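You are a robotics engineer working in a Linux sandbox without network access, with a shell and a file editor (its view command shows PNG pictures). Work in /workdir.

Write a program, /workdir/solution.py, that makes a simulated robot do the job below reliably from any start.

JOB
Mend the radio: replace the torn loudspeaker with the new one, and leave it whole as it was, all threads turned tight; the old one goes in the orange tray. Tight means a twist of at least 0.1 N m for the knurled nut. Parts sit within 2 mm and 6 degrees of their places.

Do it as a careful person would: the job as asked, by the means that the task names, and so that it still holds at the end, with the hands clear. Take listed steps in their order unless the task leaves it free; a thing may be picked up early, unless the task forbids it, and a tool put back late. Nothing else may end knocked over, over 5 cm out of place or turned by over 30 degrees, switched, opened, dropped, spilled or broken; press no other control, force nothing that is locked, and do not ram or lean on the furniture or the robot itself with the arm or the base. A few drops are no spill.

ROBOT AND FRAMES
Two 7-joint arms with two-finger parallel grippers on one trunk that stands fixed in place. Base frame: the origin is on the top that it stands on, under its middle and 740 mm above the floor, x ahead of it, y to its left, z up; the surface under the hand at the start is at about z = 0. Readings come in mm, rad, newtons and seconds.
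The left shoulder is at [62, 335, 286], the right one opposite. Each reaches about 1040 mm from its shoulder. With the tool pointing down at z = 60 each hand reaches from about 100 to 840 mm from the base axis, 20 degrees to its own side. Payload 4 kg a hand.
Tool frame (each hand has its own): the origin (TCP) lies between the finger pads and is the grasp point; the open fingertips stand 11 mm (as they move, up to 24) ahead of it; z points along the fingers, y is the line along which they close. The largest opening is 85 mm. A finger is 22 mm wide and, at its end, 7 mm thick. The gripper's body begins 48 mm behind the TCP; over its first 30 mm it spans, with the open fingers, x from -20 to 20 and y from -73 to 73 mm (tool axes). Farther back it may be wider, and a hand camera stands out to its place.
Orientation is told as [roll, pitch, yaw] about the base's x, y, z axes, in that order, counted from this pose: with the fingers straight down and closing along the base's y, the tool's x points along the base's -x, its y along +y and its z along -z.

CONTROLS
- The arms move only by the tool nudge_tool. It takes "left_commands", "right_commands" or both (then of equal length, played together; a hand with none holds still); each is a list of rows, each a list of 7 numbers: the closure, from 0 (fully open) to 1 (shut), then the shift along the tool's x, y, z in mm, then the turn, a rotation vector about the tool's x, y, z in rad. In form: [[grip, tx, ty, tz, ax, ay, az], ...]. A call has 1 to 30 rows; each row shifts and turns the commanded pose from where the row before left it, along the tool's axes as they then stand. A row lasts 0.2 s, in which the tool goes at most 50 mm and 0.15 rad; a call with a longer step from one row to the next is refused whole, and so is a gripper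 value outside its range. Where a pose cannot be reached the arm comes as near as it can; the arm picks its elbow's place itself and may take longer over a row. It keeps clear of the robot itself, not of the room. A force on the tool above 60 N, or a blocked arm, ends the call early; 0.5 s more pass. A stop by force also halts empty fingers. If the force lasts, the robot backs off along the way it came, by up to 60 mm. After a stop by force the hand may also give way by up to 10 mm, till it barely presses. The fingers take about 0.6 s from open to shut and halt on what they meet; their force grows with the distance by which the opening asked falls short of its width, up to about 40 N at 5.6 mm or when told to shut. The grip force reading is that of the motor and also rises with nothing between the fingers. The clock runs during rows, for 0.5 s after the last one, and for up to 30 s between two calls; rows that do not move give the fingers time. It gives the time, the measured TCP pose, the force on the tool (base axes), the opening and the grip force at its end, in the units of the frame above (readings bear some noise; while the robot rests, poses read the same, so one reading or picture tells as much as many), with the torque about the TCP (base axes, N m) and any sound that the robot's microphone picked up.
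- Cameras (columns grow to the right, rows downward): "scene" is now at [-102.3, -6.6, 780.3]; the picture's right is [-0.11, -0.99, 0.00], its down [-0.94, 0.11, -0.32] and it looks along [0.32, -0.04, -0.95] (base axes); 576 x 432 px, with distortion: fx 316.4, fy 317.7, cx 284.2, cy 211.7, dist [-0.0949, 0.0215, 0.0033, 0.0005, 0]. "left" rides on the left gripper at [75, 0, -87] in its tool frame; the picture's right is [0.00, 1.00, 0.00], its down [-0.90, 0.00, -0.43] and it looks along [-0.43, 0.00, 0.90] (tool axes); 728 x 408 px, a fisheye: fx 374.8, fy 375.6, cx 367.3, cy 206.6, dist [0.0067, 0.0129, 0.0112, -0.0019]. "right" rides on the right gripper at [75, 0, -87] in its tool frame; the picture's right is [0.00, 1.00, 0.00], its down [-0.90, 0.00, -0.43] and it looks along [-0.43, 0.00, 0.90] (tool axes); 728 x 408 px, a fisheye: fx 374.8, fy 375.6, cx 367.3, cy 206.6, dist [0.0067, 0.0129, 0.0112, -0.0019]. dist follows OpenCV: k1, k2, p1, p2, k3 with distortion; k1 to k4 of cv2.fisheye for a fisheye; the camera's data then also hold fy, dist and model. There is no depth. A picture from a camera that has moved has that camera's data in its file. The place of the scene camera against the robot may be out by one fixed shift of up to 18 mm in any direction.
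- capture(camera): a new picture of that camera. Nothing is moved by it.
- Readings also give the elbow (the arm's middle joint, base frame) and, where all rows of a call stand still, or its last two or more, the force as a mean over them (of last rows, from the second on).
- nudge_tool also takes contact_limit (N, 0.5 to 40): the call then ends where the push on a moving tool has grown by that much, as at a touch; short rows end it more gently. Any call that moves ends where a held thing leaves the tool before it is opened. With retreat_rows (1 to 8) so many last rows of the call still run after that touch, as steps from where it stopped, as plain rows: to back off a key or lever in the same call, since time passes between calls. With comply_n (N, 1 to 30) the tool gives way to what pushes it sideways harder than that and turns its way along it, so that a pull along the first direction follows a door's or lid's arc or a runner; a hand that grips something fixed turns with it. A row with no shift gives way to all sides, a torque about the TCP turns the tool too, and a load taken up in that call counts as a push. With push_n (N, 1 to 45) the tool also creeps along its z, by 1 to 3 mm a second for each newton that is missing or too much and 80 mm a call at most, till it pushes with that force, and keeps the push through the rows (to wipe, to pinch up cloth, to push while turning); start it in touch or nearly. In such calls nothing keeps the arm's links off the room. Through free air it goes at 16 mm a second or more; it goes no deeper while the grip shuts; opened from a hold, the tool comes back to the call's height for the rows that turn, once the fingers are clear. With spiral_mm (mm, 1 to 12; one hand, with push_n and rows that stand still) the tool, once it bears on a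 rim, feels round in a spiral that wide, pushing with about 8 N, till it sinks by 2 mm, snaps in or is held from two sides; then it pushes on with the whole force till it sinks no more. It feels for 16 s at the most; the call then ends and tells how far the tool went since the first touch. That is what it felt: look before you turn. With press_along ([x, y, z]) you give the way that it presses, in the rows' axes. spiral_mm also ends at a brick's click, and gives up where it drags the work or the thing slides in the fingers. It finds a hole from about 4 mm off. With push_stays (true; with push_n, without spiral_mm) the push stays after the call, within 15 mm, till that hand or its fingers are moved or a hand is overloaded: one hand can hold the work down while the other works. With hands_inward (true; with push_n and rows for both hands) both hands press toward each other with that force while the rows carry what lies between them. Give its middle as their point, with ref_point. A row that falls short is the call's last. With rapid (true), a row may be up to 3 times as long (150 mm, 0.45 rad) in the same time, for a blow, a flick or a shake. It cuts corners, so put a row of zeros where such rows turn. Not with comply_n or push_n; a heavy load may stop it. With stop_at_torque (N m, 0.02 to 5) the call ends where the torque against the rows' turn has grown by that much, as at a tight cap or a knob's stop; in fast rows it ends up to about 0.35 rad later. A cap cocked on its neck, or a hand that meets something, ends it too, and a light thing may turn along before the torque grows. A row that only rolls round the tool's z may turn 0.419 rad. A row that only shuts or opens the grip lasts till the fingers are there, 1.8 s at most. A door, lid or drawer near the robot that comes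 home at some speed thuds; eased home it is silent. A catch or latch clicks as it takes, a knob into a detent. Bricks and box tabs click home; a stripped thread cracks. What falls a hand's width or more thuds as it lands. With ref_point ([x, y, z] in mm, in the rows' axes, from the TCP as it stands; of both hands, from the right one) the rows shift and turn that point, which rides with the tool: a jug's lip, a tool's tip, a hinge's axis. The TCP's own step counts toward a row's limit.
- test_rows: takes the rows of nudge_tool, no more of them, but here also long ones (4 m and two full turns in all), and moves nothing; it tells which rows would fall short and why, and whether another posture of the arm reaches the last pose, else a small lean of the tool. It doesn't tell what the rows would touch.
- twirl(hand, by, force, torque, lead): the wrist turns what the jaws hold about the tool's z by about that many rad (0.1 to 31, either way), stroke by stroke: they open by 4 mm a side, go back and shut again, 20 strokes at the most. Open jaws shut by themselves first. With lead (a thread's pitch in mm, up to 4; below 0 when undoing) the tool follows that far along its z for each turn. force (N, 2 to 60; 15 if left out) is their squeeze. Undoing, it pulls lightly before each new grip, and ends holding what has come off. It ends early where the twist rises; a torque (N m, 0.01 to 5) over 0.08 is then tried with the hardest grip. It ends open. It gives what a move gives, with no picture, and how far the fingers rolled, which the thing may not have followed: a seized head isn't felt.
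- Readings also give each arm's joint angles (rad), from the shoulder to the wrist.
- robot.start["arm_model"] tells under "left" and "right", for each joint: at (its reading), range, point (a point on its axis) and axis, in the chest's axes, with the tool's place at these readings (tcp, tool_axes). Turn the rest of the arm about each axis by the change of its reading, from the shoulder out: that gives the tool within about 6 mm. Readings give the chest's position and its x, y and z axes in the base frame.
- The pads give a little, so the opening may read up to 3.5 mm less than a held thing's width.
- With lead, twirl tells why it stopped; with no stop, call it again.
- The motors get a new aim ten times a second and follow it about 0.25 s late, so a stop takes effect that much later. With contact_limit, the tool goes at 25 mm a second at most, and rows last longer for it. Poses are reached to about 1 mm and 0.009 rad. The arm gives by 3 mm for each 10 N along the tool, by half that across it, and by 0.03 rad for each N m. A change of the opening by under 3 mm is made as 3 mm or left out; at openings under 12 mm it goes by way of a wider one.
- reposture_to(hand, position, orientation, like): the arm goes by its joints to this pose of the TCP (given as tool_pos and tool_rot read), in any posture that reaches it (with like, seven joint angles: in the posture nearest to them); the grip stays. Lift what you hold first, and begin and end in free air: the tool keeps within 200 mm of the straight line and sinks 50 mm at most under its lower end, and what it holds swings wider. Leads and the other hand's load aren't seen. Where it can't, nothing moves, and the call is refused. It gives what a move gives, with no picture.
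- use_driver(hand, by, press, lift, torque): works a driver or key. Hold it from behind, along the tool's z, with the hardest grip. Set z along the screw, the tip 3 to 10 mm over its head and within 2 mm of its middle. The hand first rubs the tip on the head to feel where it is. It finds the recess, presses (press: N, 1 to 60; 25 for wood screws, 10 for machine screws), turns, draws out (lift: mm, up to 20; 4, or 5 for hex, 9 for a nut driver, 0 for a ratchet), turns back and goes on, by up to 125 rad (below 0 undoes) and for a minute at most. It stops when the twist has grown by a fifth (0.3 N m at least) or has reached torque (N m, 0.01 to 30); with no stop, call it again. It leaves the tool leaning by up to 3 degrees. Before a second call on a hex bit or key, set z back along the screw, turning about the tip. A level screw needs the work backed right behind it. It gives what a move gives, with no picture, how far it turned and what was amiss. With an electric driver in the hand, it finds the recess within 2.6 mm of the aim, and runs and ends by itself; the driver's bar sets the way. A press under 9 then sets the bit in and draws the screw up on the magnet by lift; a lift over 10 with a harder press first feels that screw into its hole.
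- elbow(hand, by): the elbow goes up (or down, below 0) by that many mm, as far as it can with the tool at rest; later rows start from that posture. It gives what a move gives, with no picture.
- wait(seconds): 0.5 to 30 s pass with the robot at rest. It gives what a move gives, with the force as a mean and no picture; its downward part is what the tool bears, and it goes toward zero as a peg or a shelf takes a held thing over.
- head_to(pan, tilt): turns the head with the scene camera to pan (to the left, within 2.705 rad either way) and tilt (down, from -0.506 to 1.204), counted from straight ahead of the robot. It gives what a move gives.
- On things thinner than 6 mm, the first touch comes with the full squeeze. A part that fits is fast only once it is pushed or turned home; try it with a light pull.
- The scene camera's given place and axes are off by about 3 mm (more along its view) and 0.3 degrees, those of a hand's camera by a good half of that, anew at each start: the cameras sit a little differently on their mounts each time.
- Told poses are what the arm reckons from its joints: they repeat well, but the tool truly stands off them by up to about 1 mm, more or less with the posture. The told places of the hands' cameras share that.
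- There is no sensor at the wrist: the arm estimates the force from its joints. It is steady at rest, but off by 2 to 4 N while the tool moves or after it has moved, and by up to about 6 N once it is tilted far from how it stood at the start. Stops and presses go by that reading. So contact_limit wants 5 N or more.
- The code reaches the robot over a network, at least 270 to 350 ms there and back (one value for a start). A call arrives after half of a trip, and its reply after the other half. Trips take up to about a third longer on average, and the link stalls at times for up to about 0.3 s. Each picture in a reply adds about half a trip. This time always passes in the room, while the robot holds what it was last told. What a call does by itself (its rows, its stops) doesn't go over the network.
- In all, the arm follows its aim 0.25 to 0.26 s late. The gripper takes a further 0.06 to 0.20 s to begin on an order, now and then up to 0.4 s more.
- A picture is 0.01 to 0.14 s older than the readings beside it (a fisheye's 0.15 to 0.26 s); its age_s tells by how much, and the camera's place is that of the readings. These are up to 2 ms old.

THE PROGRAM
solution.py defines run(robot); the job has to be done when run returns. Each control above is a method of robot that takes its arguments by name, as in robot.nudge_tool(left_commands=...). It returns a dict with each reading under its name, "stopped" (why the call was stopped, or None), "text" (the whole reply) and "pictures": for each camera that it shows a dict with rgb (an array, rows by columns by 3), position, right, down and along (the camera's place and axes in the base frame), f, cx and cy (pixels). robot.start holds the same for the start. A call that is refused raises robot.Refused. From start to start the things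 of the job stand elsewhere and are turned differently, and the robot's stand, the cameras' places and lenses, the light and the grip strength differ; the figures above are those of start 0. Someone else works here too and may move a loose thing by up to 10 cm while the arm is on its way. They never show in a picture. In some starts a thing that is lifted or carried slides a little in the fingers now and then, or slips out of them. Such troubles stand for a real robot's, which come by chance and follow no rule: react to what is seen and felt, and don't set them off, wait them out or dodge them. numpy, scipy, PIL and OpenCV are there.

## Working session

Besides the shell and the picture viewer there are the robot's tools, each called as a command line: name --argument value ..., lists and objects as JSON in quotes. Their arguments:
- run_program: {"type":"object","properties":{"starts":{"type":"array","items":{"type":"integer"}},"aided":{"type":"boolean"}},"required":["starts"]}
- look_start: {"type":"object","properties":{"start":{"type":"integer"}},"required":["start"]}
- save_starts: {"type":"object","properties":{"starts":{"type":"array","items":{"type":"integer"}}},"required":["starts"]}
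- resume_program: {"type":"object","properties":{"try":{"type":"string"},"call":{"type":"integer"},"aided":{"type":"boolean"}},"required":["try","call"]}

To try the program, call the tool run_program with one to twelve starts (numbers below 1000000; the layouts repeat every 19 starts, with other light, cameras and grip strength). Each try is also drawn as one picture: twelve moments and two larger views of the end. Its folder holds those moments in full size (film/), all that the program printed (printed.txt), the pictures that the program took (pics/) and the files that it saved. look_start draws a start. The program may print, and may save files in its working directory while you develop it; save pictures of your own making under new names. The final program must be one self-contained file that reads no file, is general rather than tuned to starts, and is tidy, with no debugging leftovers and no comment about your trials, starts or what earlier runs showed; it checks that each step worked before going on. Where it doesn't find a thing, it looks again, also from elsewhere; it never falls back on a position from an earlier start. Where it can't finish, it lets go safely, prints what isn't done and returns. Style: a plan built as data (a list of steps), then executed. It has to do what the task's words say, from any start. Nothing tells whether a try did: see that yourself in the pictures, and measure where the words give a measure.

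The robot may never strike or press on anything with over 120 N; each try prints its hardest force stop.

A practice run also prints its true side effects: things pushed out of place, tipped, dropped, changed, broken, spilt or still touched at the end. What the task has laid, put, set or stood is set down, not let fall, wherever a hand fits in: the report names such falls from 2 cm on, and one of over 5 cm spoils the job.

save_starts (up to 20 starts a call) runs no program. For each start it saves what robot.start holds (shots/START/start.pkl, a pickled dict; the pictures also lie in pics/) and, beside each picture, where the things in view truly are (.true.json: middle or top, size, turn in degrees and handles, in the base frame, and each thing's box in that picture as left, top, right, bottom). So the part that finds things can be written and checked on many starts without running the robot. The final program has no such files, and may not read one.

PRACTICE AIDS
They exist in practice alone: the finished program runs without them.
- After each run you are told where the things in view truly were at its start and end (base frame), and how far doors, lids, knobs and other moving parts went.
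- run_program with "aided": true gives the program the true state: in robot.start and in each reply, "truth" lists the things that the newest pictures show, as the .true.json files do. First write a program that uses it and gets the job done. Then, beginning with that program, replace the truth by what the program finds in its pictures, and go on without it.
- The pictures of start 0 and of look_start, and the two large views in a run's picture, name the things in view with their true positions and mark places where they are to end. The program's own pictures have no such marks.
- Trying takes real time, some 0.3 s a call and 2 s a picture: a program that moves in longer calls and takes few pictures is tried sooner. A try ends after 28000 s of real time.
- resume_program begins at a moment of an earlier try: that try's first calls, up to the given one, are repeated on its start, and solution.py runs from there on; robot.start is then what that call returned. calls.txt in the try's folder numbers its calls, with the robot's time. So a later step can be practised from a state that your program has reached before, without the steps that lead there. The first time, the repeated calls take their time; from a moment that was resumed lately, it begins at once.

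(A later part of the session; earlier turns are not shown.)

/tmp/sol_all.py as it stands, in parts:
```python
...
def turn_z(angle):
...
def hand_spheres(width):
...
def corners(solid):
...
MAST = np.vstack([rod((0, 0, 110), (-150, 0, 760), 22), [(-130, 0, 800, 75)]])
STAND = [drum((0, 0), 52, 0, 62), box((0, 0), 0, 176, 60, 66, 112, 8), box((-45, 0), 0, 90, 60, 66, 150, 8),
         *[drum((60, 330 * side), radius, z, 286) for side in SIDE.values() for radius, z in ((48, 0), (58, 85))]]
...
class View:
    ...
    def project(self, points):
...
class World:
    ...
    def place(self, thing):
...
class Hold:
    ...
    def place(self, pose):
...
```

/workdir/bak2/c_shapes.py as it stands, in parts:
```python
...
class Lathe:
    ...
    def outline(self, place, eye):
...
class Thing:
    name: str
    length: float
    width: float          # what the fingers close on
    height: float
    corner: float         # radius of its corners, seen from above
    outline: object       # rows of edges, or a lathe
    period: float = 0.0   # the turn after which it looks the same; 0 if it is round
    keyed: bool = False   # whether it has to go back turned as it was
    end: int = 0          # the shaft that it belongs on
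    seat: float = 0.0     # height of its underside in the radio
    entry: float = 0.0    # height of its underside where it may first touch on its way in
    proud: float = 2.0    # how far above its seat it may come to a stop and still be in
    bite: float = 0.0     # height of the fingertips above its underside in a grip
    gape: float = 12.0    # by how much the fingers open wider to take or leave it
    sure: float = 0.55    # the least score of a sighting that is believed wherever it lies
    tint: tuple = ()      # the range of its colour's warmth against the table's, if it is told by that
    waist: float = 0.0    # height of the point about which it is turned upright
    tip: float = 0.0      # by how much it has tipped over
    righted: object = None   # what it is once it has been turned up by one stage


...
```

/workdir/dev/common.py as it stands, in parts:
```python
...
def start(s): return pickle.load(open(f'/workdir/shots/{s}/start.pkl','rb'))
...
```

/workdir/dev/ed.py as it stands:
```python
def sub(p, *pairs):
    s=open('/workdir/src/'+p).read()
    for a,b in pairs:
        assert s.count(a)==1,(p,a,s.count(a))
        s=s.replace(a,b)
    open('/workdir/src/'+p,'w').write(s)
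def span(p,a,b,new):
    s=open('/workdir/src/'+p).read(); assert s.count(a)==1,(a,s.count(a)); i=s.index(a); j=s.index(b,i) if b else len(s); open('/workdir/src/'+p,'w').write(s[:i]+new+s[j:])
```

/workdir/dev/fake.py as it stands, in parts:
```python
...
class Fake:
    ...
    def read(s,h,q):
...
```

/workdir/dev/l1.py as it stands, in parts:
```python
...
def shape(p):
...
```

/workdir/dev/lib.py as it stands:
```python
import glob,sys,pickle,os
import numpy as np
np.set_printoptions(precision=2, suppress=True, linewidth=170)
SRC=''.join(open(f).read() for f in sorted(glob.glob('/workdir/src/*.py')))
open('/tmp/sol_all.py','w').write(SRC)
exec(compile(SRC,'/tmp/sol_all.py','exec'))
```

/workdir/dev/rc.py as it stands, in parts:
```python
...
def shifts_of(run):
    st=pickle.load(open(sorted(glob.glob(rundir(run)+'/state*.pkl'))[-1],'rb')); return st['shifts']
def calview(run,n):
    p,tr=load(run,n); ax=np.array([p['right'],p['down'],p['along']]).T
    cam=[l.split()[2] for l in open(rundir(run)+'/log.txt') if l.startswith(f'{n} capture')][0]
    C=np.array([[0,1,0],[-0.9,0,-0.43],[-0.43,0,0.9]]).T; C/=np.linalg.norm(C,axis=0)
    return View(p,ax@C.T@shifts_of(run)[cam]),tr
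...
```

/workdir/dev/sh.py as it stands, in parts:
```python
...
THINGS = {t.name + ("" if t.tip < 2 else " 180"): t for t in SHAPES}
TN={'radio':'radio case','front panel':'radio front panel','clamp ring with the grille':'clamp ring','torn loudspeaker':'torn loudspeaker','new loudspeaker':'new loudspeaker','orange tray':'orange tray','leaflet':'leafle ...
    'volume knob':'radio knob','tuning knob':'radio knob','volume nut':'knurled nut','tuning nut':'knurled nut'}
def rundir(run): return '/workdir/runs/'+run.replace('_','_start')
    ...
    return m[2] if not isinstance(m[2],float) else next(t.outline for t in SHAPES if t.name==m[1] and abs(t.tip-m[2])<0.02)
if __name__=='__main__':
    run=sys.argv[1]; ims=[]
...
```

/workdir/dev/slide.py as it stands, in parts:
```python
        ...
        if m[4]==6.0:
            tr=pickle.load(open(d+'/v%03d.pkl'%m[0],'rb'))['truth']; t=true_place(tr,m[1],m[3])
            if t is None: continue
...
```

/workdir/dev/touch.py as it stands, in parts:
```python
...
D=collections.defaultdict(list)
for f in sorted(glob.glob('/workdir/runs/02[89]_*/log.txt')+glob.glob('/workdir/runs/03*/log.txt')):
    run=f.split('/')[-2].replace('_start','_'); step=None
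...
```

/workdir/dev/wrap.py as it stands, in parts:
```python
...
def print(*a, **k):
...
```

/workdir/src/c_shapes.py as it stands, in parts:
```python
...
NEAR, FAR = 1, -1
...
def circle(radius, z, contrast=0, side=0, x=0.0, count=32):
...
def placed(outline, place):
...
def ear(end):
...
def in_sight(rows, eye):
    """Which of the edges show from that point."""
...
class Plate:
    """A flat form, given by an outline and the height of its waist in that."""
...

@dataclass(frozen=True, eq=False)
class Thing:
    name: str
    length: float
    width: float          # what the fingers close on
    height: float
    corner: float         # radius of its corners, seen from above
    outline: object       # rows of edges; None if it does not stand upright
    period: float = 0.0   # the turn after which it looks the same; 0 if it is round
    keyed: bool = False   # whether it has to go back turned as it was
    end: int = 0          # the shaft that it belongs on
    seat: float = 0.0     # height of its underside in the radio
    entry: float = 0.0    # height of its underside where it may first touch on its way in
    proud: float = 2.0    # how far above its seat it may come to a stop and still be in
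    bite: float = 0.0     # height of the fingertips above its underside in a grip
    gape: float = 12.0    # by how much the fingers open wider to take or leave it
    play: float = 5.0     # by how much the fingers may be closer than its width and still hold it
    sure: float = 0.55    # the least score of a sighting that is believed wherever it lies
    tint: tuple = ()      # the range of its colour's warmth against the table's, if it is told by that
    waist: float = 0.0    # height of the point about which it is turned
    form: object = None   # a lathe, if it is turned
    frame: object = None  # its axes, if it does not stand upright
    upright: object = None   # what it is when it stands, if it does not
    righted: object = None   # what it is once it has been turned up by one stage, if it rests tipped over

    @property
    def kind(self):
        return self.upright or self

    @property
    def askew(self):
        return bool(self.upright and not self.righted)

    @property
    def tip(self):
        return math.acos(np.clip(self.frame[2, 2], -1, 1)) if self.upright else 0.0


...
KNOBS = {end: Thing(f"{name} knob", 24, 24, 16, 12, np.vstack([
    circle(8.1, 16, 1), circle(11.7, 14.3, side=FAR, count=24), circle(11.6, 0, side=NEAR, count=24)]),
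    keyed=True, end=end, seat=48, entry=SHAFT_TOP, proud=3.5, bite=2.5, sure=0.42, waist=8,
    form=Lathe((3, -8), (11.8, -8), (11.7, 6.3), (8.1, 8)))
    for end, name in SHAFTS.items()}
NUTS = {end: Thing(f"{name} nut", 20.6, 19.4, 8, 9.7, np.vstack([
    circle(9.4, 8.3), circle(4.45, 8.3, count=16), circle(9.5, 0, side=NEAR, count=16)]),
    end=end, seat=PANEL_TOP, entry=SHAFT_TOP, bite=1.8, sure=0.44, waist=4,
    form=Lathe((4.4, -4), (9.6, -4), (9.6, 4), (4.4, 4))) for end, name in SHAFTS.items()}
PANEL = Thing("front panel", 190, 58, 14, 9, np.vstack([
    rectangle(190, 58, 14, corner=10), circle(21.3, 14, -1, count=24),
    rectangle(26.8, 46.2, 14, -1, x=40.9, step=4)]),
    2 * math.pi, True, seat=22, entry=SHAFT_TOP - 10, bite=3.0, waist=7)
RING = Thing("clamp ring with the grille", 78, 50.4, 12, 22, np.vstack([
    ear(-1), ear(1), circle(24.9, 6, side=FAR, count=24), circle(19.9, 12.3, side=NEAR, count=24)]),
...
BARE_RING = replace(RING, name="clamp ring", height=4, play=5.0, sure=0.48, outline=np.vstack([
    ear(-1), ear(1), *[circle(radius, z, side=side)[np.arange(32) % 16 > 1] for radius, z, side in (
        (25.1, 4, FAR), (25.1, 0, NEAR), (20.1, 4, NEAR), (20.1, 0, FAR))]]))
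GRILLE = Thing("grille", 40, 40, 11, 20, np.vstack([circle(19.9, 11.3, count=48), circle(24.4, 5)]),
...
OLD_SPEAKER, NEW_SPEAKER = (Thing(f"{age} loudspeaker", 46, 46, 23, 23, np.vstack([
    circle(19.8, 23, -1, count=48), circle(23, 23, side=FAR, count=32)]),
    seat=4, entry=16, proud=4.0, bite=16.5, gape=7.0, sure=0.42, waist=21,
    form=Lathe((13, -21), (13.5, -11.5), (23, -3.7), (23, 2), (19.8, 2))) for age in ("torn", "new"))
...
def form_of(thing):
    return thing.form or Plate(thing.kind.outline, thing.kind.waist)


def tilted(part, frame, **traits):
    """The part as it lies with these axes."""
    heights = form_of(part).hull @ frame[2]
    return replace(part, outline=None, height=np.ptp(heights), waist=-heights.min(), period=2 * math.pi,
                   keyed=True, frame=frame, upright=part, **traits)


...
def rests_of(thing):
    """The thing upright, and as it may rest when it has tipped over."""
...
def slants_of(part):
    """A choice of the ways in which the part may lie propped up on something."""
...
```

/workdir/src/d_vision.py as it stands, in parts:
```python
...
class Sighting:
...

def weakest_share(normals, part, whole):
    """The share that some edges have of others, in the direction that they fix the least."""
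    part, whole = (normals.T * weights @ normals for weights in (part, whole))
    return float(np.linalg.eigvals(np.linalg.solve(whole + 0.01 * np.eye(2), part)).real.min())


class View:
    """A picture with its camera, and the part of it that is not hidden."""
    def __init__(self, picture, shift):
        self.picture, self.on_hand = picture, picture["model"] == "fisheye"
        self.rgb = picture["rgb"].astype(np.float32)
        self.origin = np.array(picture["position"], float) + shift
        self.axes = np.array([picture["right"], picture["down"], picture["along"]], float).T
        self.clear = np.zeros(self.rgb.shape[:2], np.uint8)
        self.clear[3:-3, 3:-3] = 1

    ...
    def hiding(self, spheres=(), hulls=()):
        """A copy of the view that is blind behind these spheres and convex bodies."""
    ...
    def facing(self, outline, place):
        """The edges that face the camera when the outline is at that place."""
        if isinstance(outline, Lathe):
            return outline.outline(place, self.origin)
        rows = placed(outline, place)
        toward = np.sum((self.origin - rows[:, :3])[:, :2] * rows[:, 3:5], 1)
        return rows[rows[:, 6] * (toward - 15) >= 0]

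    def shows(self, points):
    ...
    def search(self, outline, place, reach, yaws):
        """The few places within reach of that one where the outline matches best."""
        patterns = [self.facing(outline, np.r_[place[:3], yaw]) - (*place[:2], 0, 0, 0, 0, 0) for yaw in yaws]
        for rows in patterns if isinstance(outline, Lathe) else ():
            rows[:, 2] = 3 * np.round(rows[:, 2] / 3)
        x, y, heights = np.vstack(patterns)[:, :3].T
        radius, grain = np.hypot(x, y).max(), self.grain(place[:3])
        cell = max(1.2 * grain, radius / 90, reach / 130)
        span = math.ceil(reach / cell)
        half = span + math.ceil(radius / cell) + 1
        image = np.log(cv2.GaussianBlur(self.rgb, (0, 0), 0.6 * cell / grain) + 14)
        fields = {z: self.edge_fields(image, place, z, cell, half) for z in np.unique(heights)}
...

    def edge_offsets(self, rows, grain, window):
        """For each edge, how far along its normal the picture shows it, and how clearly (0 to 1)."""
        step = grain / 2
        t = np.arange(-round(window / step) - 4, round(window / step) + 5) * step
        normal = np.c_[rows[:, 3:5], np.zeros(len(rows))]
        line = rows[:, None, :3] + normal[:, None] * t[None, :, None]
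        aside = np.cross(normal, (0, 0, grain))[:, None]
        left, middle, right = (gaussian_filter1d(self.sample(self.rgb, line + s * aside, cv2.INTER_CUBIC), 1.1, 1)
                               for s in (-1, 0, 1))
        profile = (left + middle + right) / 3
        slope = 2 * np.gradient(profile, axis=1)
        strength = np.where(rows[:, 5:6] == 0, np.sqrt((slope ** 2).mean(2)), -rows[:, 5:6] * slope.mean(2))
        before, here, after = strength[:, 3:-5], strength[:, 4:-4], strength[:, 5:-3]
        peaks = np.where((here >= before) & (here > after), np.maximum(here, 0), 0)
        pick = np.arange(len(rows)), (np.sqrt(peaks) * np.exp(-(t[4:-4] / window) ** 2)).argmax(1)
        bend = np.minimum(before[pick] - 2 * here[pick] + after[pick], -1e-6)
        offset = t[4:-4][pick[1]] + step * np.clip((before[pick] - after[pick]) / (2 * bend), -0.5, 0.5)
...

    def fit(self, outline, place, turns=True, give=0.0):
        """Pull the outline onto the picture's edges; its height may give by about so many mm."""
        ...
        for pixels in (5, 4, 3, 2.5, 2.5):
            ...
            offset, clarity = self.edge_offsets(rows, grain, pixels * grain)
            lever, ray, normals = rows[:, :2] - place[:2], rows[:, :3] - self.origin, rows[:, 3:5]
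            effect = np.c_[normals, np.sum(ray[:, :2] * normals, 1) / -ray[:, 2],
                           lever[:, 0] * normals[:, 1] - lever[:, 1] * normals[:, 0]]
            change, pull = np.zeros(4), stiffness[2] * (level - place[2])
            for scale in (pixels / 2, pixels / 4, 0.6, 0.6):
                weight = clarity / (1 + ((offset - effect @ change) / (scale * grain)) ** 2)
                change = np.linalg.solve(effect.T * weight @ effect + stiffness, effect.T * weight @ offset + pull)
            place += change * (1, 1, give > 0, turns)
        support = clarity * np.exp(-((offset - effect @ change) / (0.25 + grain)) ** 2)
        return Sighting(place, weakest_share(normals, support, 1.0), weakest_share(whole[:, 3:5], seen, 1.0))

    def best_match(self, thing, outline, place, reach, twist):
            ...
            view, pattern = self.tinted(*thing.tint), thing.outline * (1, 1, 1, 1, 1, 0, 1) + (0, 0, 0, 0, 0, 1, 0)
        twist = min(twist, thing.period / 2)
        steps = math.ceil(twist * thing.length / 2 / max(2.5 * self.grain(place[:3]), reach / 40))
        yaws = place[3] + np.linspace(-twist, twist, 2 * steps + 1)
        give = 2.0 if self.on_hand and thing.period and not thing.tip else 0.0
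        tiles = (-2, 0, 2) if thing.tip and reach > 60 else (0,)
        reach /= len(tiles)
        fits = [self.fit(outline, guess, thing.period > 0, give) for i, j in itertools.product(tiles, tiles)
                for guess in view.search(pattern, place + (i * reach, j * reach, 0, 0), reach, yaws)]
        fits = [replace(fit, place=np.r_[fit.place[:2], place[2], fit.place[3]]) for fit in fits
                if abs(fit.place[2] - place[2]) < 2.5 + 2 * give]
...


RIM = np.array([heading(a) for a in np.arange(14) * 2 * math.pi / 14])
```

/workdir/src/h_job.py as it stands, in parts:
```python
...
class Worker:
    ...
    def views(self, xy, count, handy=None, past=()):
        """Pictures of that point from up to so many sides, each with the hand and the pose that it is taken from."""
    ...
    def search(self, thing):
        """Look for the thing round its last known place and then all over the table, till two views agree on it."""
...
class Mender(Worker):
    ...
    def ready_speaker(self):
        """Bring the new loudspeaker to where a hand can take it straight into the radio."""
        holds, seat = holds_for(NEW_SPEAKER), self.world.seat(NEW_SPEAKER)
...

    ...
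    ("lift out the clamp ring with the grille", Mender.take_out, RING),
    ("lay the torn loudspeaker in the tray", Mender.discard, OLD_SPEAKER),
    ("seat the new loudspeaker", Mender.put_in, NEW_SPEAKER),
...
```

```bash
cd /workdir/dev && python3 - <<'E'
from ed import *
sub('c_shapes.py',
("""    ear(-1), ear(1), *[circle(radius, z, side=side)[np.arange(32) % 16 > 1] for radius, z, side in (
        (25.1, 4, FAR), (25.1, 0, NEAR), (20.1, 4, NEAR), (20.1, 0, FAR))]]))""",
"""    ear(-1), ear(1), circle(25.1, 4, side=FAR), circle(25.1, 0, side=NEAR),
    circle(20.1, 4, side=NEAR), circle(20.1, 0, side=FAR)]))"""),
("""@dataclass(frozen=True, eq=False)
class Thing:""",'''@dataclass(frozen=True, eq=False)
class Tilted:
    """The outline of a form that has these axes, with its waist so high above its place."""
    form: object
    frame: np.ndarray
    waist: float

    def edges(self, place, eye):
        return self.form.edges(place[:3] + (0, 0, self.waist), turn_z(place[3]) @ self.frame, eye)


@dataclass(frozen=True, eq=False)
class Thing:'''),
("# rows of edges; None if it does not stand upright","# rows of edges, or a tilted form"),
("    frame: object = None  # its axes, if it does not stand upright\n","    tip: float = 0.0      # by how much it has tipped over\n"),
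("""
    @property
    def tip(self):
        return math.acos(np.clip(self.frame[2, 2], -1, 1)) if self.upright else 0.0
""",""),
("""    return replace(part, outline=None, height=np.ptp(heights), waist=-heights.min(), period=2 * math.pi,
                   keyed=True, frame=frame, upright=part, **traits)""",
"""    return replace(part, outline=Tilted(form_of(part), frame, -heights.min()), height=np.ptp(heights),
                   waist=-heights.min(), tip=tip_of(frame), period=2 * math.pi, keyed=True, upright=part, **traits)"""),
("def tilted(part","def tip_of(frame):\n    return math.acos(np.clip(frame[2, 2], -1, 1))\n\n\ndef tilted(part"),
("    return thing.form or Plate(thing.kind.outline, thing.kind.waist)","    return thing.form or Plate(thing.outline, thing.waist)"),
)
sub('d_vision.py',
("""        if isinstance(outline, Lathe):
            return outline.outline(place, self.origin)
        rows = placed(outline, place)
        toward = np.sum((self.origin - rows[:, :3])[:, :2] * rows[:, 3:5], 1)
        return rows[rows[:, 6] * (toward - 15) >= 0]
""","""        if isinstance(outline, Tilted):
            return outline.edges(place, self.origin)
        rows = placed(outline, place)
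        return rows[in_sight(rows, self.origin)]
"""),
("isinstance(outline, Lathe) else","isinstance(outline, Tilted) else"),
("""            lever, ray, normals = rows[:, :2] - place[:2], rows[:, :3] - self.origin, rows[:, 3:5]
            effect = np.c_[normals, np.sum(ray[:, :2] * normals, 1) / -ray[:, 2],
                           lever[:, 0] * normals[:, 1] - lever[:, 1] * normals[:, 0]]
            change, pull = np.zeros(4), stiffness[2] * (level - place[2])
            for scale in (pixels / 2, pixels / 4, 0.6, 0.6):
                weight = clarity / (1 + ((offset - effect @ change) / (scale * grain)) ** 2)
                change = np.linalg.solve(effect.T * weight @ effect + stiffness, effect.T * weight @ offset + pull)
            place += change * (1, 1, give > 0, turns)
        support = clarity * np.exp(-((offset - effect @ change) / (0.25 + grain)) ** 2)
        return Sighting(place, weakest_share(normals, support, 1.0), weakest_share(whole[:, 3:5], seen, 1.0))
""","""            change, support = best_change(self.effects(rows, place[:3])[:, [0, 1, 2, 5]], offset, clarity, grain,
                                          pixels, stiffness, stiffness[2] * (level - place[2]))
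            place += change * (1, 1, give > 0, turns)
        return Sighting(place, weakest_share(rows[:, 3:5], support), weakest_share(whole[:, 3:5], seen))
"""),
("    def fit(self, outline",'''    def effects(self, rows, pivot):
        """How far each edge seems to move along its normal for a shift along, and a turn about, each axis."""
        ray = rows[:, :3] - self.origin
        normals = np.c_[rows[:, 3:5], np.sum(ray[:, :2] * rows[:, 3:5], 1) / -ray[:, 2]]
        return np.c_[normals, np.cross(rows[:, :3] - pivot, normals)]

    def fit(self, outline'''),
('''def weakest_share(normals, part, whole):
    """The share that some edges have of others, in the direction that they fix the least."""
    part, whole = (normals.T * weights @ normals for weights in (part, whole))
    return float(np.linalg.eigvals(np.linalg.solve(whole + 0.01 * np.eye(2), part)).real.min())
''','''@dataclass
class Attitude:
    """Where a part's waist is and how its axes lie."""
    waist: np.ndarray
    frame: np.ndarray
    score: float = 0.0


def weakest_share(normals, weights):
    """The share that the weights give of these edges, in the direction that they fix the least."""
    whole = normals.T @ normals + 0.01 * np.eye(2)
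    return float(np.linalg.eigvals(np.linalg.solve(whole, normals.T * weights @ normals)).real.min())


def best_change(effect, offset, clarity, grain, pixels, stiffness, pull=0.0):
    """The change that moves edges by their offsets, ignoring those far off, and how well each bears it out."""
    change = np.zeros(len(stiffness))
    for scale in (pixels / 2, pixels / 4, 0.6, 0.6):
        weight = clarity / (1 + ((offset - effect @ change) / (scale * grain)) ** 2)
        change = np.linalg.solve(effect.T * weight @ effect + stiffness, effect.T * weight @ offset + pull)
    return change, clarity * np.exp(-((offset - effect @ change) / (0.25 + grain)) ** 2)
'''),
("""        give = 2.0 if self.on_hand and thing.period and not thing.tip else 0.0
        tiles = (-2, 0, 2) if thing.tip and reach > 60 else (0,)
        reach /= len(tiles)
        fits = [self.fit(outline, guess, thing.period > 0, give) for i, j in itertools.product(tiles, tiles)
                for guess in view.search(pattern, place + (i * reach, j * reach, 0, 0), reach, yaws)]
""","""        give = 2.0 if self.on_hand and thing.period and not thing.upright else 0.0
        fits = [self.fit(outline, guess, thing.period > 0, give)
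                for guess in view.guesses(thing, pattern, place, reach, twist)]
"""),
("""        twist = min(twist, thing.period / 2)
        steps = math.ceil(twist * thing.length / 2 / max(2.5 * self.grain(place[:3]), reach / 40))
        yaws = place[3] + np.linspace(-twist, twist, 2 * steps + 1)
""",""),
("    def edge_offsets(",'''    def guesses(self, thing, outline, place, reach, twist):
        """Likely places of the thing within that reach and twist; a tipped lathe is sought patch by patch."""
        twist = min(twist, thing.period / 2)
        steps = math.ceil(twist * thing.length / 2 / max(2.5 * self.grain(place[:3]), reach / 40))
        yaws = place[3] + np.linspace(-twist, twist, 2 * steps + 1)
        tiles = (-2, 0, 2) if thing.tip and thing.form and reach > 60 else (0,)
        reach /= len(tiles)
        return [guess for i, j in itertools.product(tiles, tiles)
                for guess in self.search(outline, place + (i * reach, j * reach, 0, 0), reach, yaws)]

    def edge_offsets('''),
("\n\nRIM = np.array",'''

def fit_freely(views, form, start):
    """Pull a form, which may lie in any way, onto the edges in one picture or several."""
    waist, frame = start.waist, start.frame
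    stiffness = np.diag([0.02, 0.02, 0.02 if len(views) > 1 else 0.5, 20, 20, 20])
    for pixels in (6, 5, 4, 3, 2.5, 2.5):
        tables, hidden = [], []
        for view in views:
            whole, grain = form.edges(waist, frame, view.origin), view.grain(waist)
            rows = whole[view.shows(whole[None, :, :3])[0]] if len(whole) else whole
            if len(rows) > 8 + 0.3 * len(whole):
                tables.append(np.c_[view.effects(rows, waist), np.transpose(view.edge_offsets(rows, grain, pixels * grain)),
                                    np.full(len(rows), grain)])
                hidden.append(len(whole) - len(rows))
        if len(tables) < min(2, len(views)):
            return Attitude(waist, frame)
        table = np.vstack(tables)
        change, support = best_change(table[:, :6], *table[:, 6:].T, pixels, stiffness)
        waist, frame = waist + change[:3], Rotation.from_rotvec(change[3:]).as_matrix() @ frame
    return Attitude(waist, frame, weakest_share(table[:, :2], support) * min(1.0, len(table) / (len(table) + sum(hidden)) / 0.7))


RIM = np.array'''),
)
E
cat > ff.py <<'E'
"""free search on saved views"""
from lib import *
import time,glob
def rundir(run): return '/workdir/runs/'+run.replace('_','_start')
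def load(run,n):
    d=pickle.load(open(rundir(run)+'/v%03d.pkl'%n,'rb')); p=dict(d['pic']); p['rgb']=cv2.imdecode(p['rgb'],1); return p,d['truth']
def plain(run,n,shifts):
    p,tr=load(run,n); r,d,a=(np.array(p[k]) for k in ('right','down','along')); x=-0.43*a-0.9*d; z=0.9*a-0.43*d; A=np.c_[x/np.linalg.norm(x),r,z/np.linalg.norm(z)]
    hand=[l for l in open(rundir(run)+'/log.txt') if l.startswith(f'{n} capture')][0].split()[2]
    tcp=np.array(p['position'])-A@(75,0,-87); v=View(p,A@shifts[hand]); sp=hand_spheres(70.); sp=np.c_[sp[:,:3]@A.T+tcp,sp[:,3]]
    return v.hiding(np.vstack([sp,MAST[:-1]]),[corners(s) for s in STAND]),tr,tcp
def case(run,first,name):
    st=pickle.load(open(sorted(glob.glob(rundir(run)+'/state*.pkl'))[-1],'rb')); out=[]
    for f in sorted(glob.glob(rundir(run)+'/v*.pkl')):
        n=int(f[-7:-4])
        if n<first: continue
        v,tr,tcp=plain(run,n,st['shifts']); ts=[t for t in tr if t['name']==name]
        if tcp[2]>160 and ts: out.append((n,v,max(ts,key=lambda t:t['tilt'])))
        if len(out)==3: break
    return out
CASES={'ring9':('031_9',238,'clamp ring',BARE_RING,(224,82)),'ring3':('031_3',190,'clamp ring',BARE_RING,(219,-89)),'spk3':('031_3',190,'torn loudspeaker',OLD_SPEAKER,(165,-34)),
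 'spk8':('031_8',175,'torn loudspeaker',OLD_SPEAKER,(183,-14)),'panel4':('031_4',245,'radio front panel',PANEL,(218,110)),'knob2':('031_2',105,'radio knob',KNOBS[1],(230,70)),'spk12':('028_12',184,'new loudspeaker',NEW_SPEAKER,(247,-144)),
 'nut3':('031_3',112,'knurled nut',NUTS[-1],(209,96))}
def attitude(shape,place): return Attitude(place[:3]+(0,0,shape.waist),turn_z(place[3])@(shape.outline.frame if shape.upright else np.eye(3)))
def show(a): return f"{a.waist.round(1)} tip {math.degrees(tip_of(a.frame)):.0f} yaw {math.degrees(math.atan2(a.frame[1,0],a.frame[0,0])):.0f} score {a.score:.2f}"
if __name__=='__main__':
  for key in sys.argv[1:]:
    run,first,name,part,xy=CASES[key]; vs=case(run,first,name); views=[v for _,v,_ in vs]; t=vs[0][2]; form=form_of(part)
    print('==',key,[n for n,_,_ in vs],t['centre'],t['tilt'],t['yaw'])
    for label,shapes,levels in (('rest',rests_of(part),(0,22,36)),('slant',slants_of(part),(0,18))):
        t0=time.time(); res=[]
        for v in views[:2]:
            one=[fit_freely([v],form,attitude(s,g)) for s in shapes for z in levels for g in v.guesses(s,s.outline,np.array([*xy,z,math.radians(t['yaw']) if part is PANEL else 0]),60 if label=='slant' else 120,0.6 if part is PANEL else math.pi)]
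            one.sort(key=lambda a:-a.score); top=[]
            for a in one:
                if all(math.dist(a.waist[:2],b.waist[:2])>6 or abs(a.frame[:,2]@b.frame[:,2])<0.95 for b in top): top.append(a)
                if len(top)==6: break
            for i,a in enumerate(top):
                ray=(a.waist-v.origin)/(a.waist-v.origin)[2]
                res.append((max((fit_freely(views,form,replace(a,waist=a.waist+ray*(z-a.waist[2]))) for z in np.arange(2,60,6.)),key=lambda b:b.score),i,a.score))
        res.sort(key=lambda r:-r[0].score); best=res[0][0]; wrong=[r for r in res if math.dist(r[0].waist[:2],t['centre'][:2])>14]
        print(label,f'{time.time()-t0:.0f}s',show(best),f'rank {res[0][1]} single {res[0][2]:.2f} | wrong:',show(wrong[0][0]) if wrong else None,flush=True)
E
python3 - <<'E'
import re
s=open('/workdir/src/h_job.py').read()
print(len(re.findall('SHAPES',s)))
E
grep -n "DROP\|^== 1[2-5]\|^== [78]" ../runs/031_start{2,3,4,8}/log.txt | cut -c1-120 | head -0; for r in 2 3 4 8; do awk '/^[0-9]+ /{n=$1} /DROP/{print FILENAME, n, $0}' ../runs/031_start$r/log.txt; done | cut -c8-90
```

```text
4
/031_start2/log.txt 82 !! DROP tuning knob 0.7 [230.5 70.5 77.5 -2.59]
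/031_start3/log.txt 102 !! DROP volume nut 0.0 [209.2 96.4 70.8 -1.37]
/031_start3/log.txt 186 !! DROP torn loudspeaker 0.5 [164.9 -34.1 50.3 -1.45]
/031_start4/log.txt 136 !! DROP tuning nut 0.6 [176.0 -44.4 58.9 -1.05]
/031_start4/log.txt 189 !! DROP new loudspeaker 1.0 [214.4 -2.1 71.4 1.61]
/031_start4/log.txt 245 !! DROP front panel 0.3 [217.7 110.4 87.6 -2.25]
/031_start8/log.txt 160 !! DROP torn loudspeaker 0.0 [182.8 -13.5 67.5 -1.29]
```

```bash
cd /workdir/dev && sed -i "s/'031_8',175/'031_8',161/; s/'031_2',105/'031_2',83/; s/'031_3',112/'031_3',103/" ff.py && (timeout 560 python3 ff.py ring9 spk3 knob2 nut3 > /tmp/a.txt 2>&1 &) ; timeout 560 python3 ff.py ring3 spk8 panel4 spk12; sleep 5; cat /tmp/a.txt
```

```text
== ring3 [192, 194, 198] [253.0, -105.0, 13.0] 164 -102.0
rest 6s [ 254.7 -105.4   11.9] tip 15 yaw 78 score 0.55 rank 0 single 0.69 | wrong: [168.4 -27.2  25.6] tip 7 yaw 5 score 0.24
slant 22s [ 254.7 -105.3   11.9] tip 15 yaw 78 score 0.55 rank 0 single 0.77 | wrong: None
== spk8 [166, 168, 172] [189.0, -14.0, 24.0] 180 35.0
rest 41s [188.9 -11.5  13.3] tip 179 yaw -108 score 0.56 rank 0 single 0.74 | wrong: [148.1  59.6  40.9] tip 92 yaw 71 score 0.21
slant 13s [188.  -11.7  12.1] tip 179 yaw -1 score 0.56 rank 1 single 0.61 | wrong: None
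== panel4 [251, 255, 259] [230.0, 101.0, 34.0] 40 -142.0
rest 7s [352.7  -1.7  10.5] tip 2 yaw -179 score 0.22 rank 0 single 0.30 | wrong: [352.7  -1.7  10.5] tip 2 yaw -179 score 0.22
slant 57s [235.1  98.2  38.4] tip 28 yaw -142 score 0.27 rank 0 single 0.26 | wrong: [270.9  48.2  32.9] tip 23 yaw -140 score 0.20
== spk12 [185, 189, 193] [232.0, -144.0, 17.0] 60 141.0
rest 38s [159.2 -85.3  25.3] tip 1 yaw 0 score 0.65 rank 0 single 0.79 | wrong: [159.2 -85.3  25.3] tip 1 yaw 0 score 0.65
slant 11s [158.2 -85.8  14.5] tip 29 yaw -26 score 0.34 rank 1 single 0.41 | wrong: [158.2 -85.8  14.5] tip 29 yaw -26 score 0.34
== ring9 [240, 242, 246] [201.0, 70.0, 30.0] 20 98.0
rest 7s [201.8  70.   29.2] tip 19 yaw -82 score 0.50 rank 0 single 0.65 | wrong: [213.4  -3.9  26. ] tip 10 yaw 91 score 0.37
slant 26s [201.8  70.   29.3] tip 19 yaw -82 score 0.50 rank 0 single 0.61 | wrong: [237.6  41.2  41.9] tip 20 yaw -173 score 0.21
== spk3 [192, 194, 198] [167.0, -29.0, 15.0] 21 -74.0
rest 41s [168.  -26.   22.8] tip 25 yaw 86 score 0.59 rank 0 single 0.89 | wrong: [259.6 -98.6  37.3] tip 168 yaw 116 score 0.28
slant 12s [168.1 -25.7  23.3] tip 22 yaw 90 score 0.64 rank 0 single 0.71 | wrong: None
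== knob2 [88, 90, 92] [232.0, 58.0, 13.0] 128 45.0
rest 14s [235.9  57.1   5.2] tip 174 yaw 125 score 0.44 rank 5 single 0.47 | wrong: [181.7 -47.   35.3] tip 92 yaw -86 score 0.41
slant 6s [235.7  57.3   5. ] tip 174 yaw -113 score 0.44 rank 2 single 0.53 | wrong: [187.8  69.8  41. ] tip 140 yaw -36 score 0.34
== nut3 [108, 110, 154] [208.0, 96.0, 46.0] 0 -15.0
rest 7s [208.7  95.6  45.1] tip 3 yaw 0 score 0.49 rank 0 single 0.71 | wrong: [160.5  10.6  12.3] tip 15 yaw -0 score 0.42
slant 6s [208.8  95.7  45.3] tip 2 yaw 148 score 0.51 rank 1 single 0.59 | wrong: None
```

```bash
cd /workdir/dev && cat > ffv.py <<'E'
from ff import *
rows=[]
for key in sys.argv[1:]:
    run,first,name,part,xy=CASES[key]; ims=[]
    for n,v,t in case(run,first,name):
        c=np.array(t['centre'],float); u=v.project(c[None])[0]; h=int(max(part.length*0.62,36)/v.grain(c))
        im=cv2.getRectSubPix(v.rgb,(2*h,int(1.5*h)),(float(u[0]),float(u[1])))
        ims.append(cv2.resize((np.clip(im/np.percentile(im,99),0,1)**0.7*255).astype(np.uint8),(440,330),interpolation=cv2.INTER_CUBIC)[:,:,::-1])
    rows.append(np.hstack(ims))
cv2.imwrite('/tmp/o.png',np.vstack(rows))
E
python3 ffv.py panel4 knob2
```

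```text
(no output)
```

View /tmp/o.png

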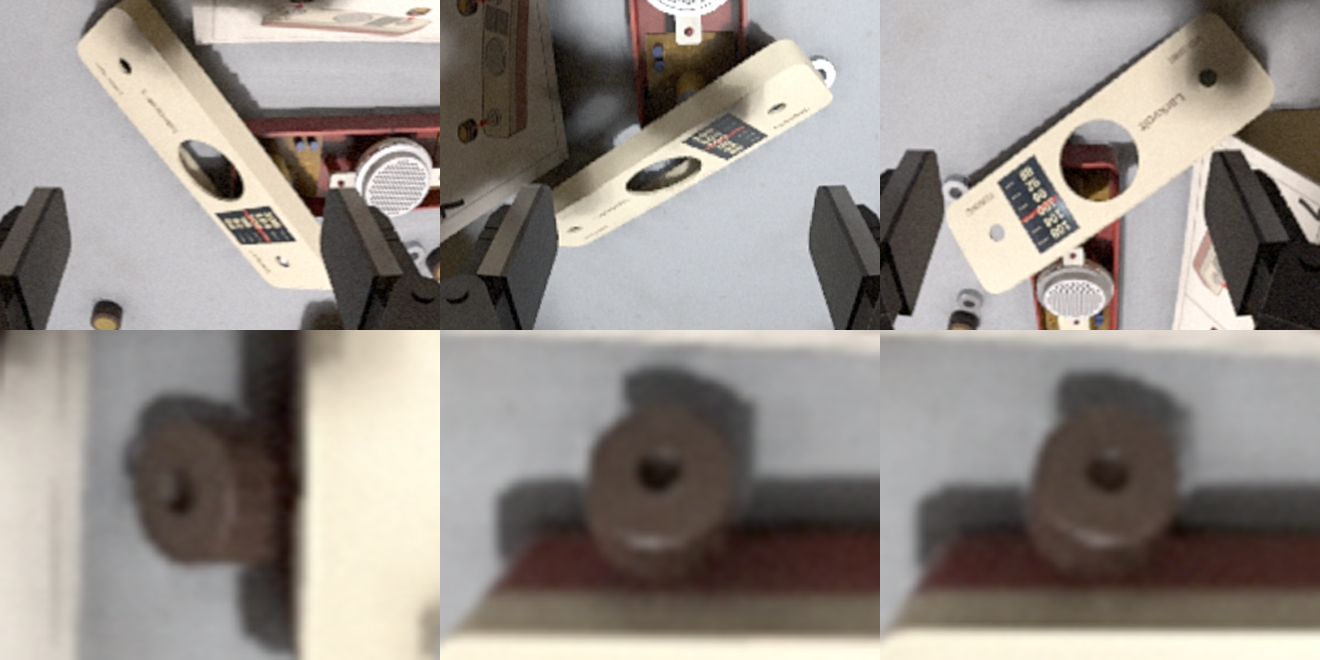

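```bash
cd /workdir; wc -l src/*.py; cat src/a_*.py src/b_*.py
```

```text
   149 src/a_kin.py
    92 src/b_body.py
   221 src/c_shapes.py
   255 src/d_vision.py
   194 src/e_world.py
   419 src/f_plan.py
   144 src/g_rig.py
   692 src/h_job.py
  2166 total
import contextlib
import copy
import itertools
import math
from dataclasses import dataclass, replace

import cv2
import numpy as np
from scipy.ndimage import gaussian_filter1d
from scipy.spatial.transform import Rotation

HANDS = ("left", "right")
OTHER = {"left": "right", "right": "left"}
SIDE = {"left": 1, "right": -1}
DOWN = np.diag([-1.0, 1.0, -1.0])


class Trouble(Exception):
    """A step could not be done."""


# ---------------------------------------------------------------- geometry
# A pose is [x, y, z, yaw, lean_x, lean_y]: the tool points down, is turned by yaw and is then
# leant, the wrist going toward (lean_x, lean_y) by the length of that vector in rad.
# A place is [x, y, z, yaw]: the middle of an upright thing's underside, and the way of its length.

def wrap(angle, period=2 * math.pi):
    return (angle + period / 2) % period - period / 2


def heading(angle):
    return np.array([math.cos(angle), math.sin(angle)])


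def turn_z(angle):
    c, s = math.cos(angle), math.sin(angle)
    return np.array([[c, -s, 0.0], [s, c, 0.0], [0.0, 0.0, 1.0]])


def pose_of(xy, z, yaw, lean=(0.0, 0.0)):
    return np.array([xy[0], xy[1], z, yaw, lean[0], lean[1]], float)


def at_height(pose, z):
    return pose_of(pose, z, pose[3], pose[4:])


def raised(pose, by):
    return at_height(pose, pose[2] + by)


def backed(poses, by):
    """One pose or several, drawn back along the tool till they are so much higher."""
    poses = np.array(poses, float)
    back = axes_of(poses)[..., 2]
    poses[..., :3] += by * back / back[..., 2:]
    return poses


def axes_of(poses):
    """Tool axes (as columns) of one pose or of several."""
    poses = np.asarray(poses, float)
    zero = np.zeros_like(poses[..., 0])
    lean = Rotation.from_rotvec(np.stack([-poses[..., 5], poses[..., 4], zero], -1))
    yaw = Rotation.from_rotvec(np.stack([zero, zero, poses[..., 3]], -1))
    return (lean * yaw).as_matrix() @ DOWN


def pose_from(position, axes):
    back = -axes[:, 2]
    flat = math.hypot(back[0], back[1])
    lean = back[:2] * math.atan2(flat, back[2]) / max(flat, 1e-9)
    upright = Rotation.from_rotvec([lean[1], -lean[0], 0.0]).as_matrix() @ axes @ DOWN
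    return pose_of(position, position[2], math.atan2(upright[1, 0], upright[0, 0]), lean)


def between(a, b, step, turn):
    """Poses along the straight way from a (left out) to b."""
    d = b - a
    n = max(np.linalg.norm(d[:3]) / step, (abs(d[3]) + np.linalg.norm(d[4:])) / turn)
    n = max(1, math.ceil(n - 1e-9))
    return a + d * (np.arange(1, n + 1) / n)[:, None]


def tip_depth(width):
    """How far the fingertips stand ahead of the TCP at this opening."""
    return math.sqrt(57.0 ** 2 - (width / 2 - 6.0) ** 2) - 32.8


class Arm:
    """Kinematics of one arm, which spreads a motion over its joints by least squares."""

    def __init__(self, hand, model, chest):
        self.hand = hand
        self.home = np.array(model["at"], float)
        self.limits = np.array(model["range"], float)
        self.points = np.array(model["point"], float) + chest
        self.axes = np.array(model["axis"], float)
        self.axes /= np.linalg.norm(self.axes, axis=1)[:, None]
        self.tcp = np.array(model["tcp"], float) + chest
        self.tool = np.array(model["tool_axes"], float).T
        self.skew = np.array([np.cross(np.eye(3), axis) for axis in self.axes])
        self.skew2 = self.skew @ self.skew
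        self.shoulder = np.array([*self.points[0, :2], self.points[1, 2]])

    def middle_yaw(self, xy):
        """The tool's yaw over that point when the last joint is in the middle of its range."""
        return SIDE[self.hand] * math.pi + math.atan2(xy[1] - self.shoulder[1], xy[0] - self.shoulder[0])

    def yaws(self, xy, anchor, step):
        """The yaws that the wrist allows over that point, in steps from the anchor."""
        middle = self.middle_yaw(xy)
        return np.arange(anchor + math.ceil((middle - 3.0 - anchor) / step) * step, middle + 3.0, step)

    def room(self, joints):
        return np.minimum(joints - self.limits[:, 0], self.limits[:, 1] - joints)

    def forward(self, joints):
        """Joint points, joint axes, TCP and tool axes."""
        d = (joints - self.home)[:, None, None]
        turns = np.eye(3) + np.sin(d) * self.skew + (1 - np.cos(d)) * self.skew2
        chain = np.empty((8, 3, 3))
        chain[0] = np.eye(3)
        for i in range(7):
            chain[i + 1] = chain[i] @ turns[i]
        links = np.diff(np.vstack([self.points, self.tcp]), axis=0)
        points = self.points[0] + np.cumsum(np.einsum("nij,nj->ni", chain[1:], links), 0)
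        axes = np.einsum("nij,nj->ni", chain[:7], self.axes)
        return np.vstack([self.points[0], points[:6]]), axes, points[6], chain[7] @ self.tool

    def follow(self, joints, poses, room):
        """Joint angles and joint points along the poses; None where a joint nears its limit."""
        states, frames = [], []
        points, axes, tcp, tool = self.forward(joints)
        for pose, aim in zip(poses, axes_of(poses)):
            for _ in range(2):
                e = aim @ tool.T
                error = np.r_[(pose[:3] - tcp) / 1000,
                              (e[2, 1] - e[1, 2]) / 2, (e[0, 2] - e[2, 0]) / 2, (e[1, 0] - e[0, 1]) / 2]
                arms = (tcp - points) / 1000
                swing = axes[:, [1, 2, 0]] * arms[:, [2, 0, 1]] - axes[:, [2, 0, 1]] * arms[:, [1, 2, 0]]
                jacobian = np.hstack([swing, axes])
                joints = joints + jacobian @ np.linalg.solve(jacobian.T @ jacobian + 1e-6 * np.eye(6), error)
                points, axes, tcp, tool = self.forward(joints)
            if np.any(self.room(joints) < room) or np.linalg.norm(pose[:3] - tcp) > 5:
                return None
            states.append(joints)
            frames.append(points)
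        return np.array(states), np.array(frames)


# ---------------------------------------------------------------- clearances
# The robot is a cloud of spheres [x, y, z, radius]; what stands in the room is boxes and drums.

def mirrored(rows):
    return rows + [(x, -y, z, r) for x, y, z, r in rows]


def finger_spheres(width):
    y, tip = width / 2, tip_depth(width)
    rows = [(x, y + 3.8, tip - up, 4.2) for x in (-7.2, 0.0, 7.2) for up in (4.2, 11.0)]
    rows += [(x, y + 6.0, tip - up, 7.5) for x in (-5.0, 5.0) for up in (20.0, 31.0)]
    rows += [(x, y + out, tip - up, 12.0) for x in (-7.0, 7.0) for out, up in ((12.0, 46.0), (22.0, 56.0))]
    return np.array(mirrored(rows))


def palm_spheres(width):
    knuckle = 45.0 + width / 8
    rows = mirrored([(0, knuckle, -58, 20), (0, knuckle, -78, 20), (0, 24, -66, 22), (0, 20, -92, 26),
                     (54, 29, -156, 24), (20, 20, -158, 26)])
    rows += [(0, 0, -66, 22), (0, 0, -112, 39), (0, 0, -140, 41), (-36, 0, -92, 21),
             (78, 0, -98, 23), (54, 0, -110, 13), (58, 0, -158, 24)]
    rows += [(0, 0, -z, 42) for z in (175, 205, 235, 265, 295)]
    return np.array(rows, float)


def hand_spheres(width):
    return np.vstack([finger_spheres(width), palm_spheres(width)])


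def link_spheres(frames):
    """Spheres along the upper arm and the forearm, for joint points of shape (n, 7, 3)."""
    parts = []
    for a, b, count, radius in ((1, 3, 11, 52.0), (3, 5, 9, 48.0)):
        share = np.linspace(0, 1, count)[None, :, None]
        centres = frames[:, a, None] * (1 - share) + frames[:, b, None] * share
        parts.append(np.concatenate([centres, np.full((len(frames), count, 1), radius)], 2))
    return np.concatenate(parts, 1)


def carried(spheres, poses):
    """Spheres given in the tool's frame, in the base frame at each of the poses."""
    centres = np.einsum("nij,kj->nki", axes_of(poses), spheres[:, :3]) + poses[:, None, :3]
    return np.concatenate([centres, np.broadcast_to(spheres[:, 3:], centres.shape[:2] + (1,))], 2)


def rod(a, b, radius):
    count = math.ceil(math.dist(a, b) / (0.7 * radius)) + 1
    return np.c_[np.linspace(a, b, count), np.full(count, radius)]


def box(xy, yaw, length, width, bottom, top, rounding=0.0):
    """An upright box with rounded upright edges; a drum is a box that is all rounding."""
    return (xy[0], xy[1], (bottom + top) / 2, math.cos(yaw), math.sin(yaw),
            length / 2 - rounding, width / 2 - rounding, (top - bottom) / 2, rounding)


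def drum(xy, radius, bottom, top):
    return box(xy, 0.0, 2 * radius, 2 * radius, bottom, top, radius)


def corners(solid):
    x, y, z, cos, sin, *half, rounding = solid
    signs = np.array(list(itertools.product((-1, 1), repeat=3)))
    return (x, y, z) + signs * np.add(half, (rounding, rounding, 0)) @ turn_z(math.atan2(sin, cos)).T


def gap_to_boxes(spheres, boxes):
    """The least gap of each row of spheres (n, k, 4) to the boxes."""
    if not len(boxes) or not spheres.shape[1]:
        return np.full(len(spheres), np.inf)
    b = np.asarray(boxes, np.float32)
    s = spheres.astype(np.float32)[..., None]
    dx, dy = s[:, :, 0] - b[:, 0], s[:, :, 1] - b[:, 1]
    u = np.abs(dx * b[:, 3] + dy * b[:, 4]) - b[:, 5]
    v = np.abs(dy * b[:, 3] - dx * b[:, 4]) - b[:, 6]
    side = np.hypot(np.maximum(u, 0), np.maximum(v, 0)) + np.minimum(np.maximum(u, v), 0) - b[:, 8]
    up = np.abs(s[:, :, 2] - b[:, 2]) - b[:, 7]
    gap = np.hypot(np.maximum(side, 0), np.maximum(up, 0)) + np.minimum(np.maximum(side, up), 0)
    return (gap - s[:, :, 3]).min((1, 2))


def gap_to_spheres(spheres, others):
    a, b = spheres.astype(np.float32), others.astype(np.float32)
    square = (a[..., :3] ** 2).sum(-1)[..., None] + (b[:, :3] ** 2).sum(-1) - 2 * a[..., :3] @ b[:, :3].T
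    return (np.sqrt(np.maximum(square, 0)) - a[..., 3:] - b[:, 3]).min((1, 2))


MAST = np.vstack([rod((0, 0, 110), (-150, 0, 760), 22), [(-130, 0, 800, 75)]])
STAND = [drum((0, 0), 52, 0, 62), box((0, 0), 0, 176, 60, 66, 112, 8), box((-45, 0), 0, 90, 60, 66, 150, 8),
         *[drum((60, 330 * side), radius, z, 286) for side in SIDE.values() for radius, z in ((48, 0), (58, 85))]]
```

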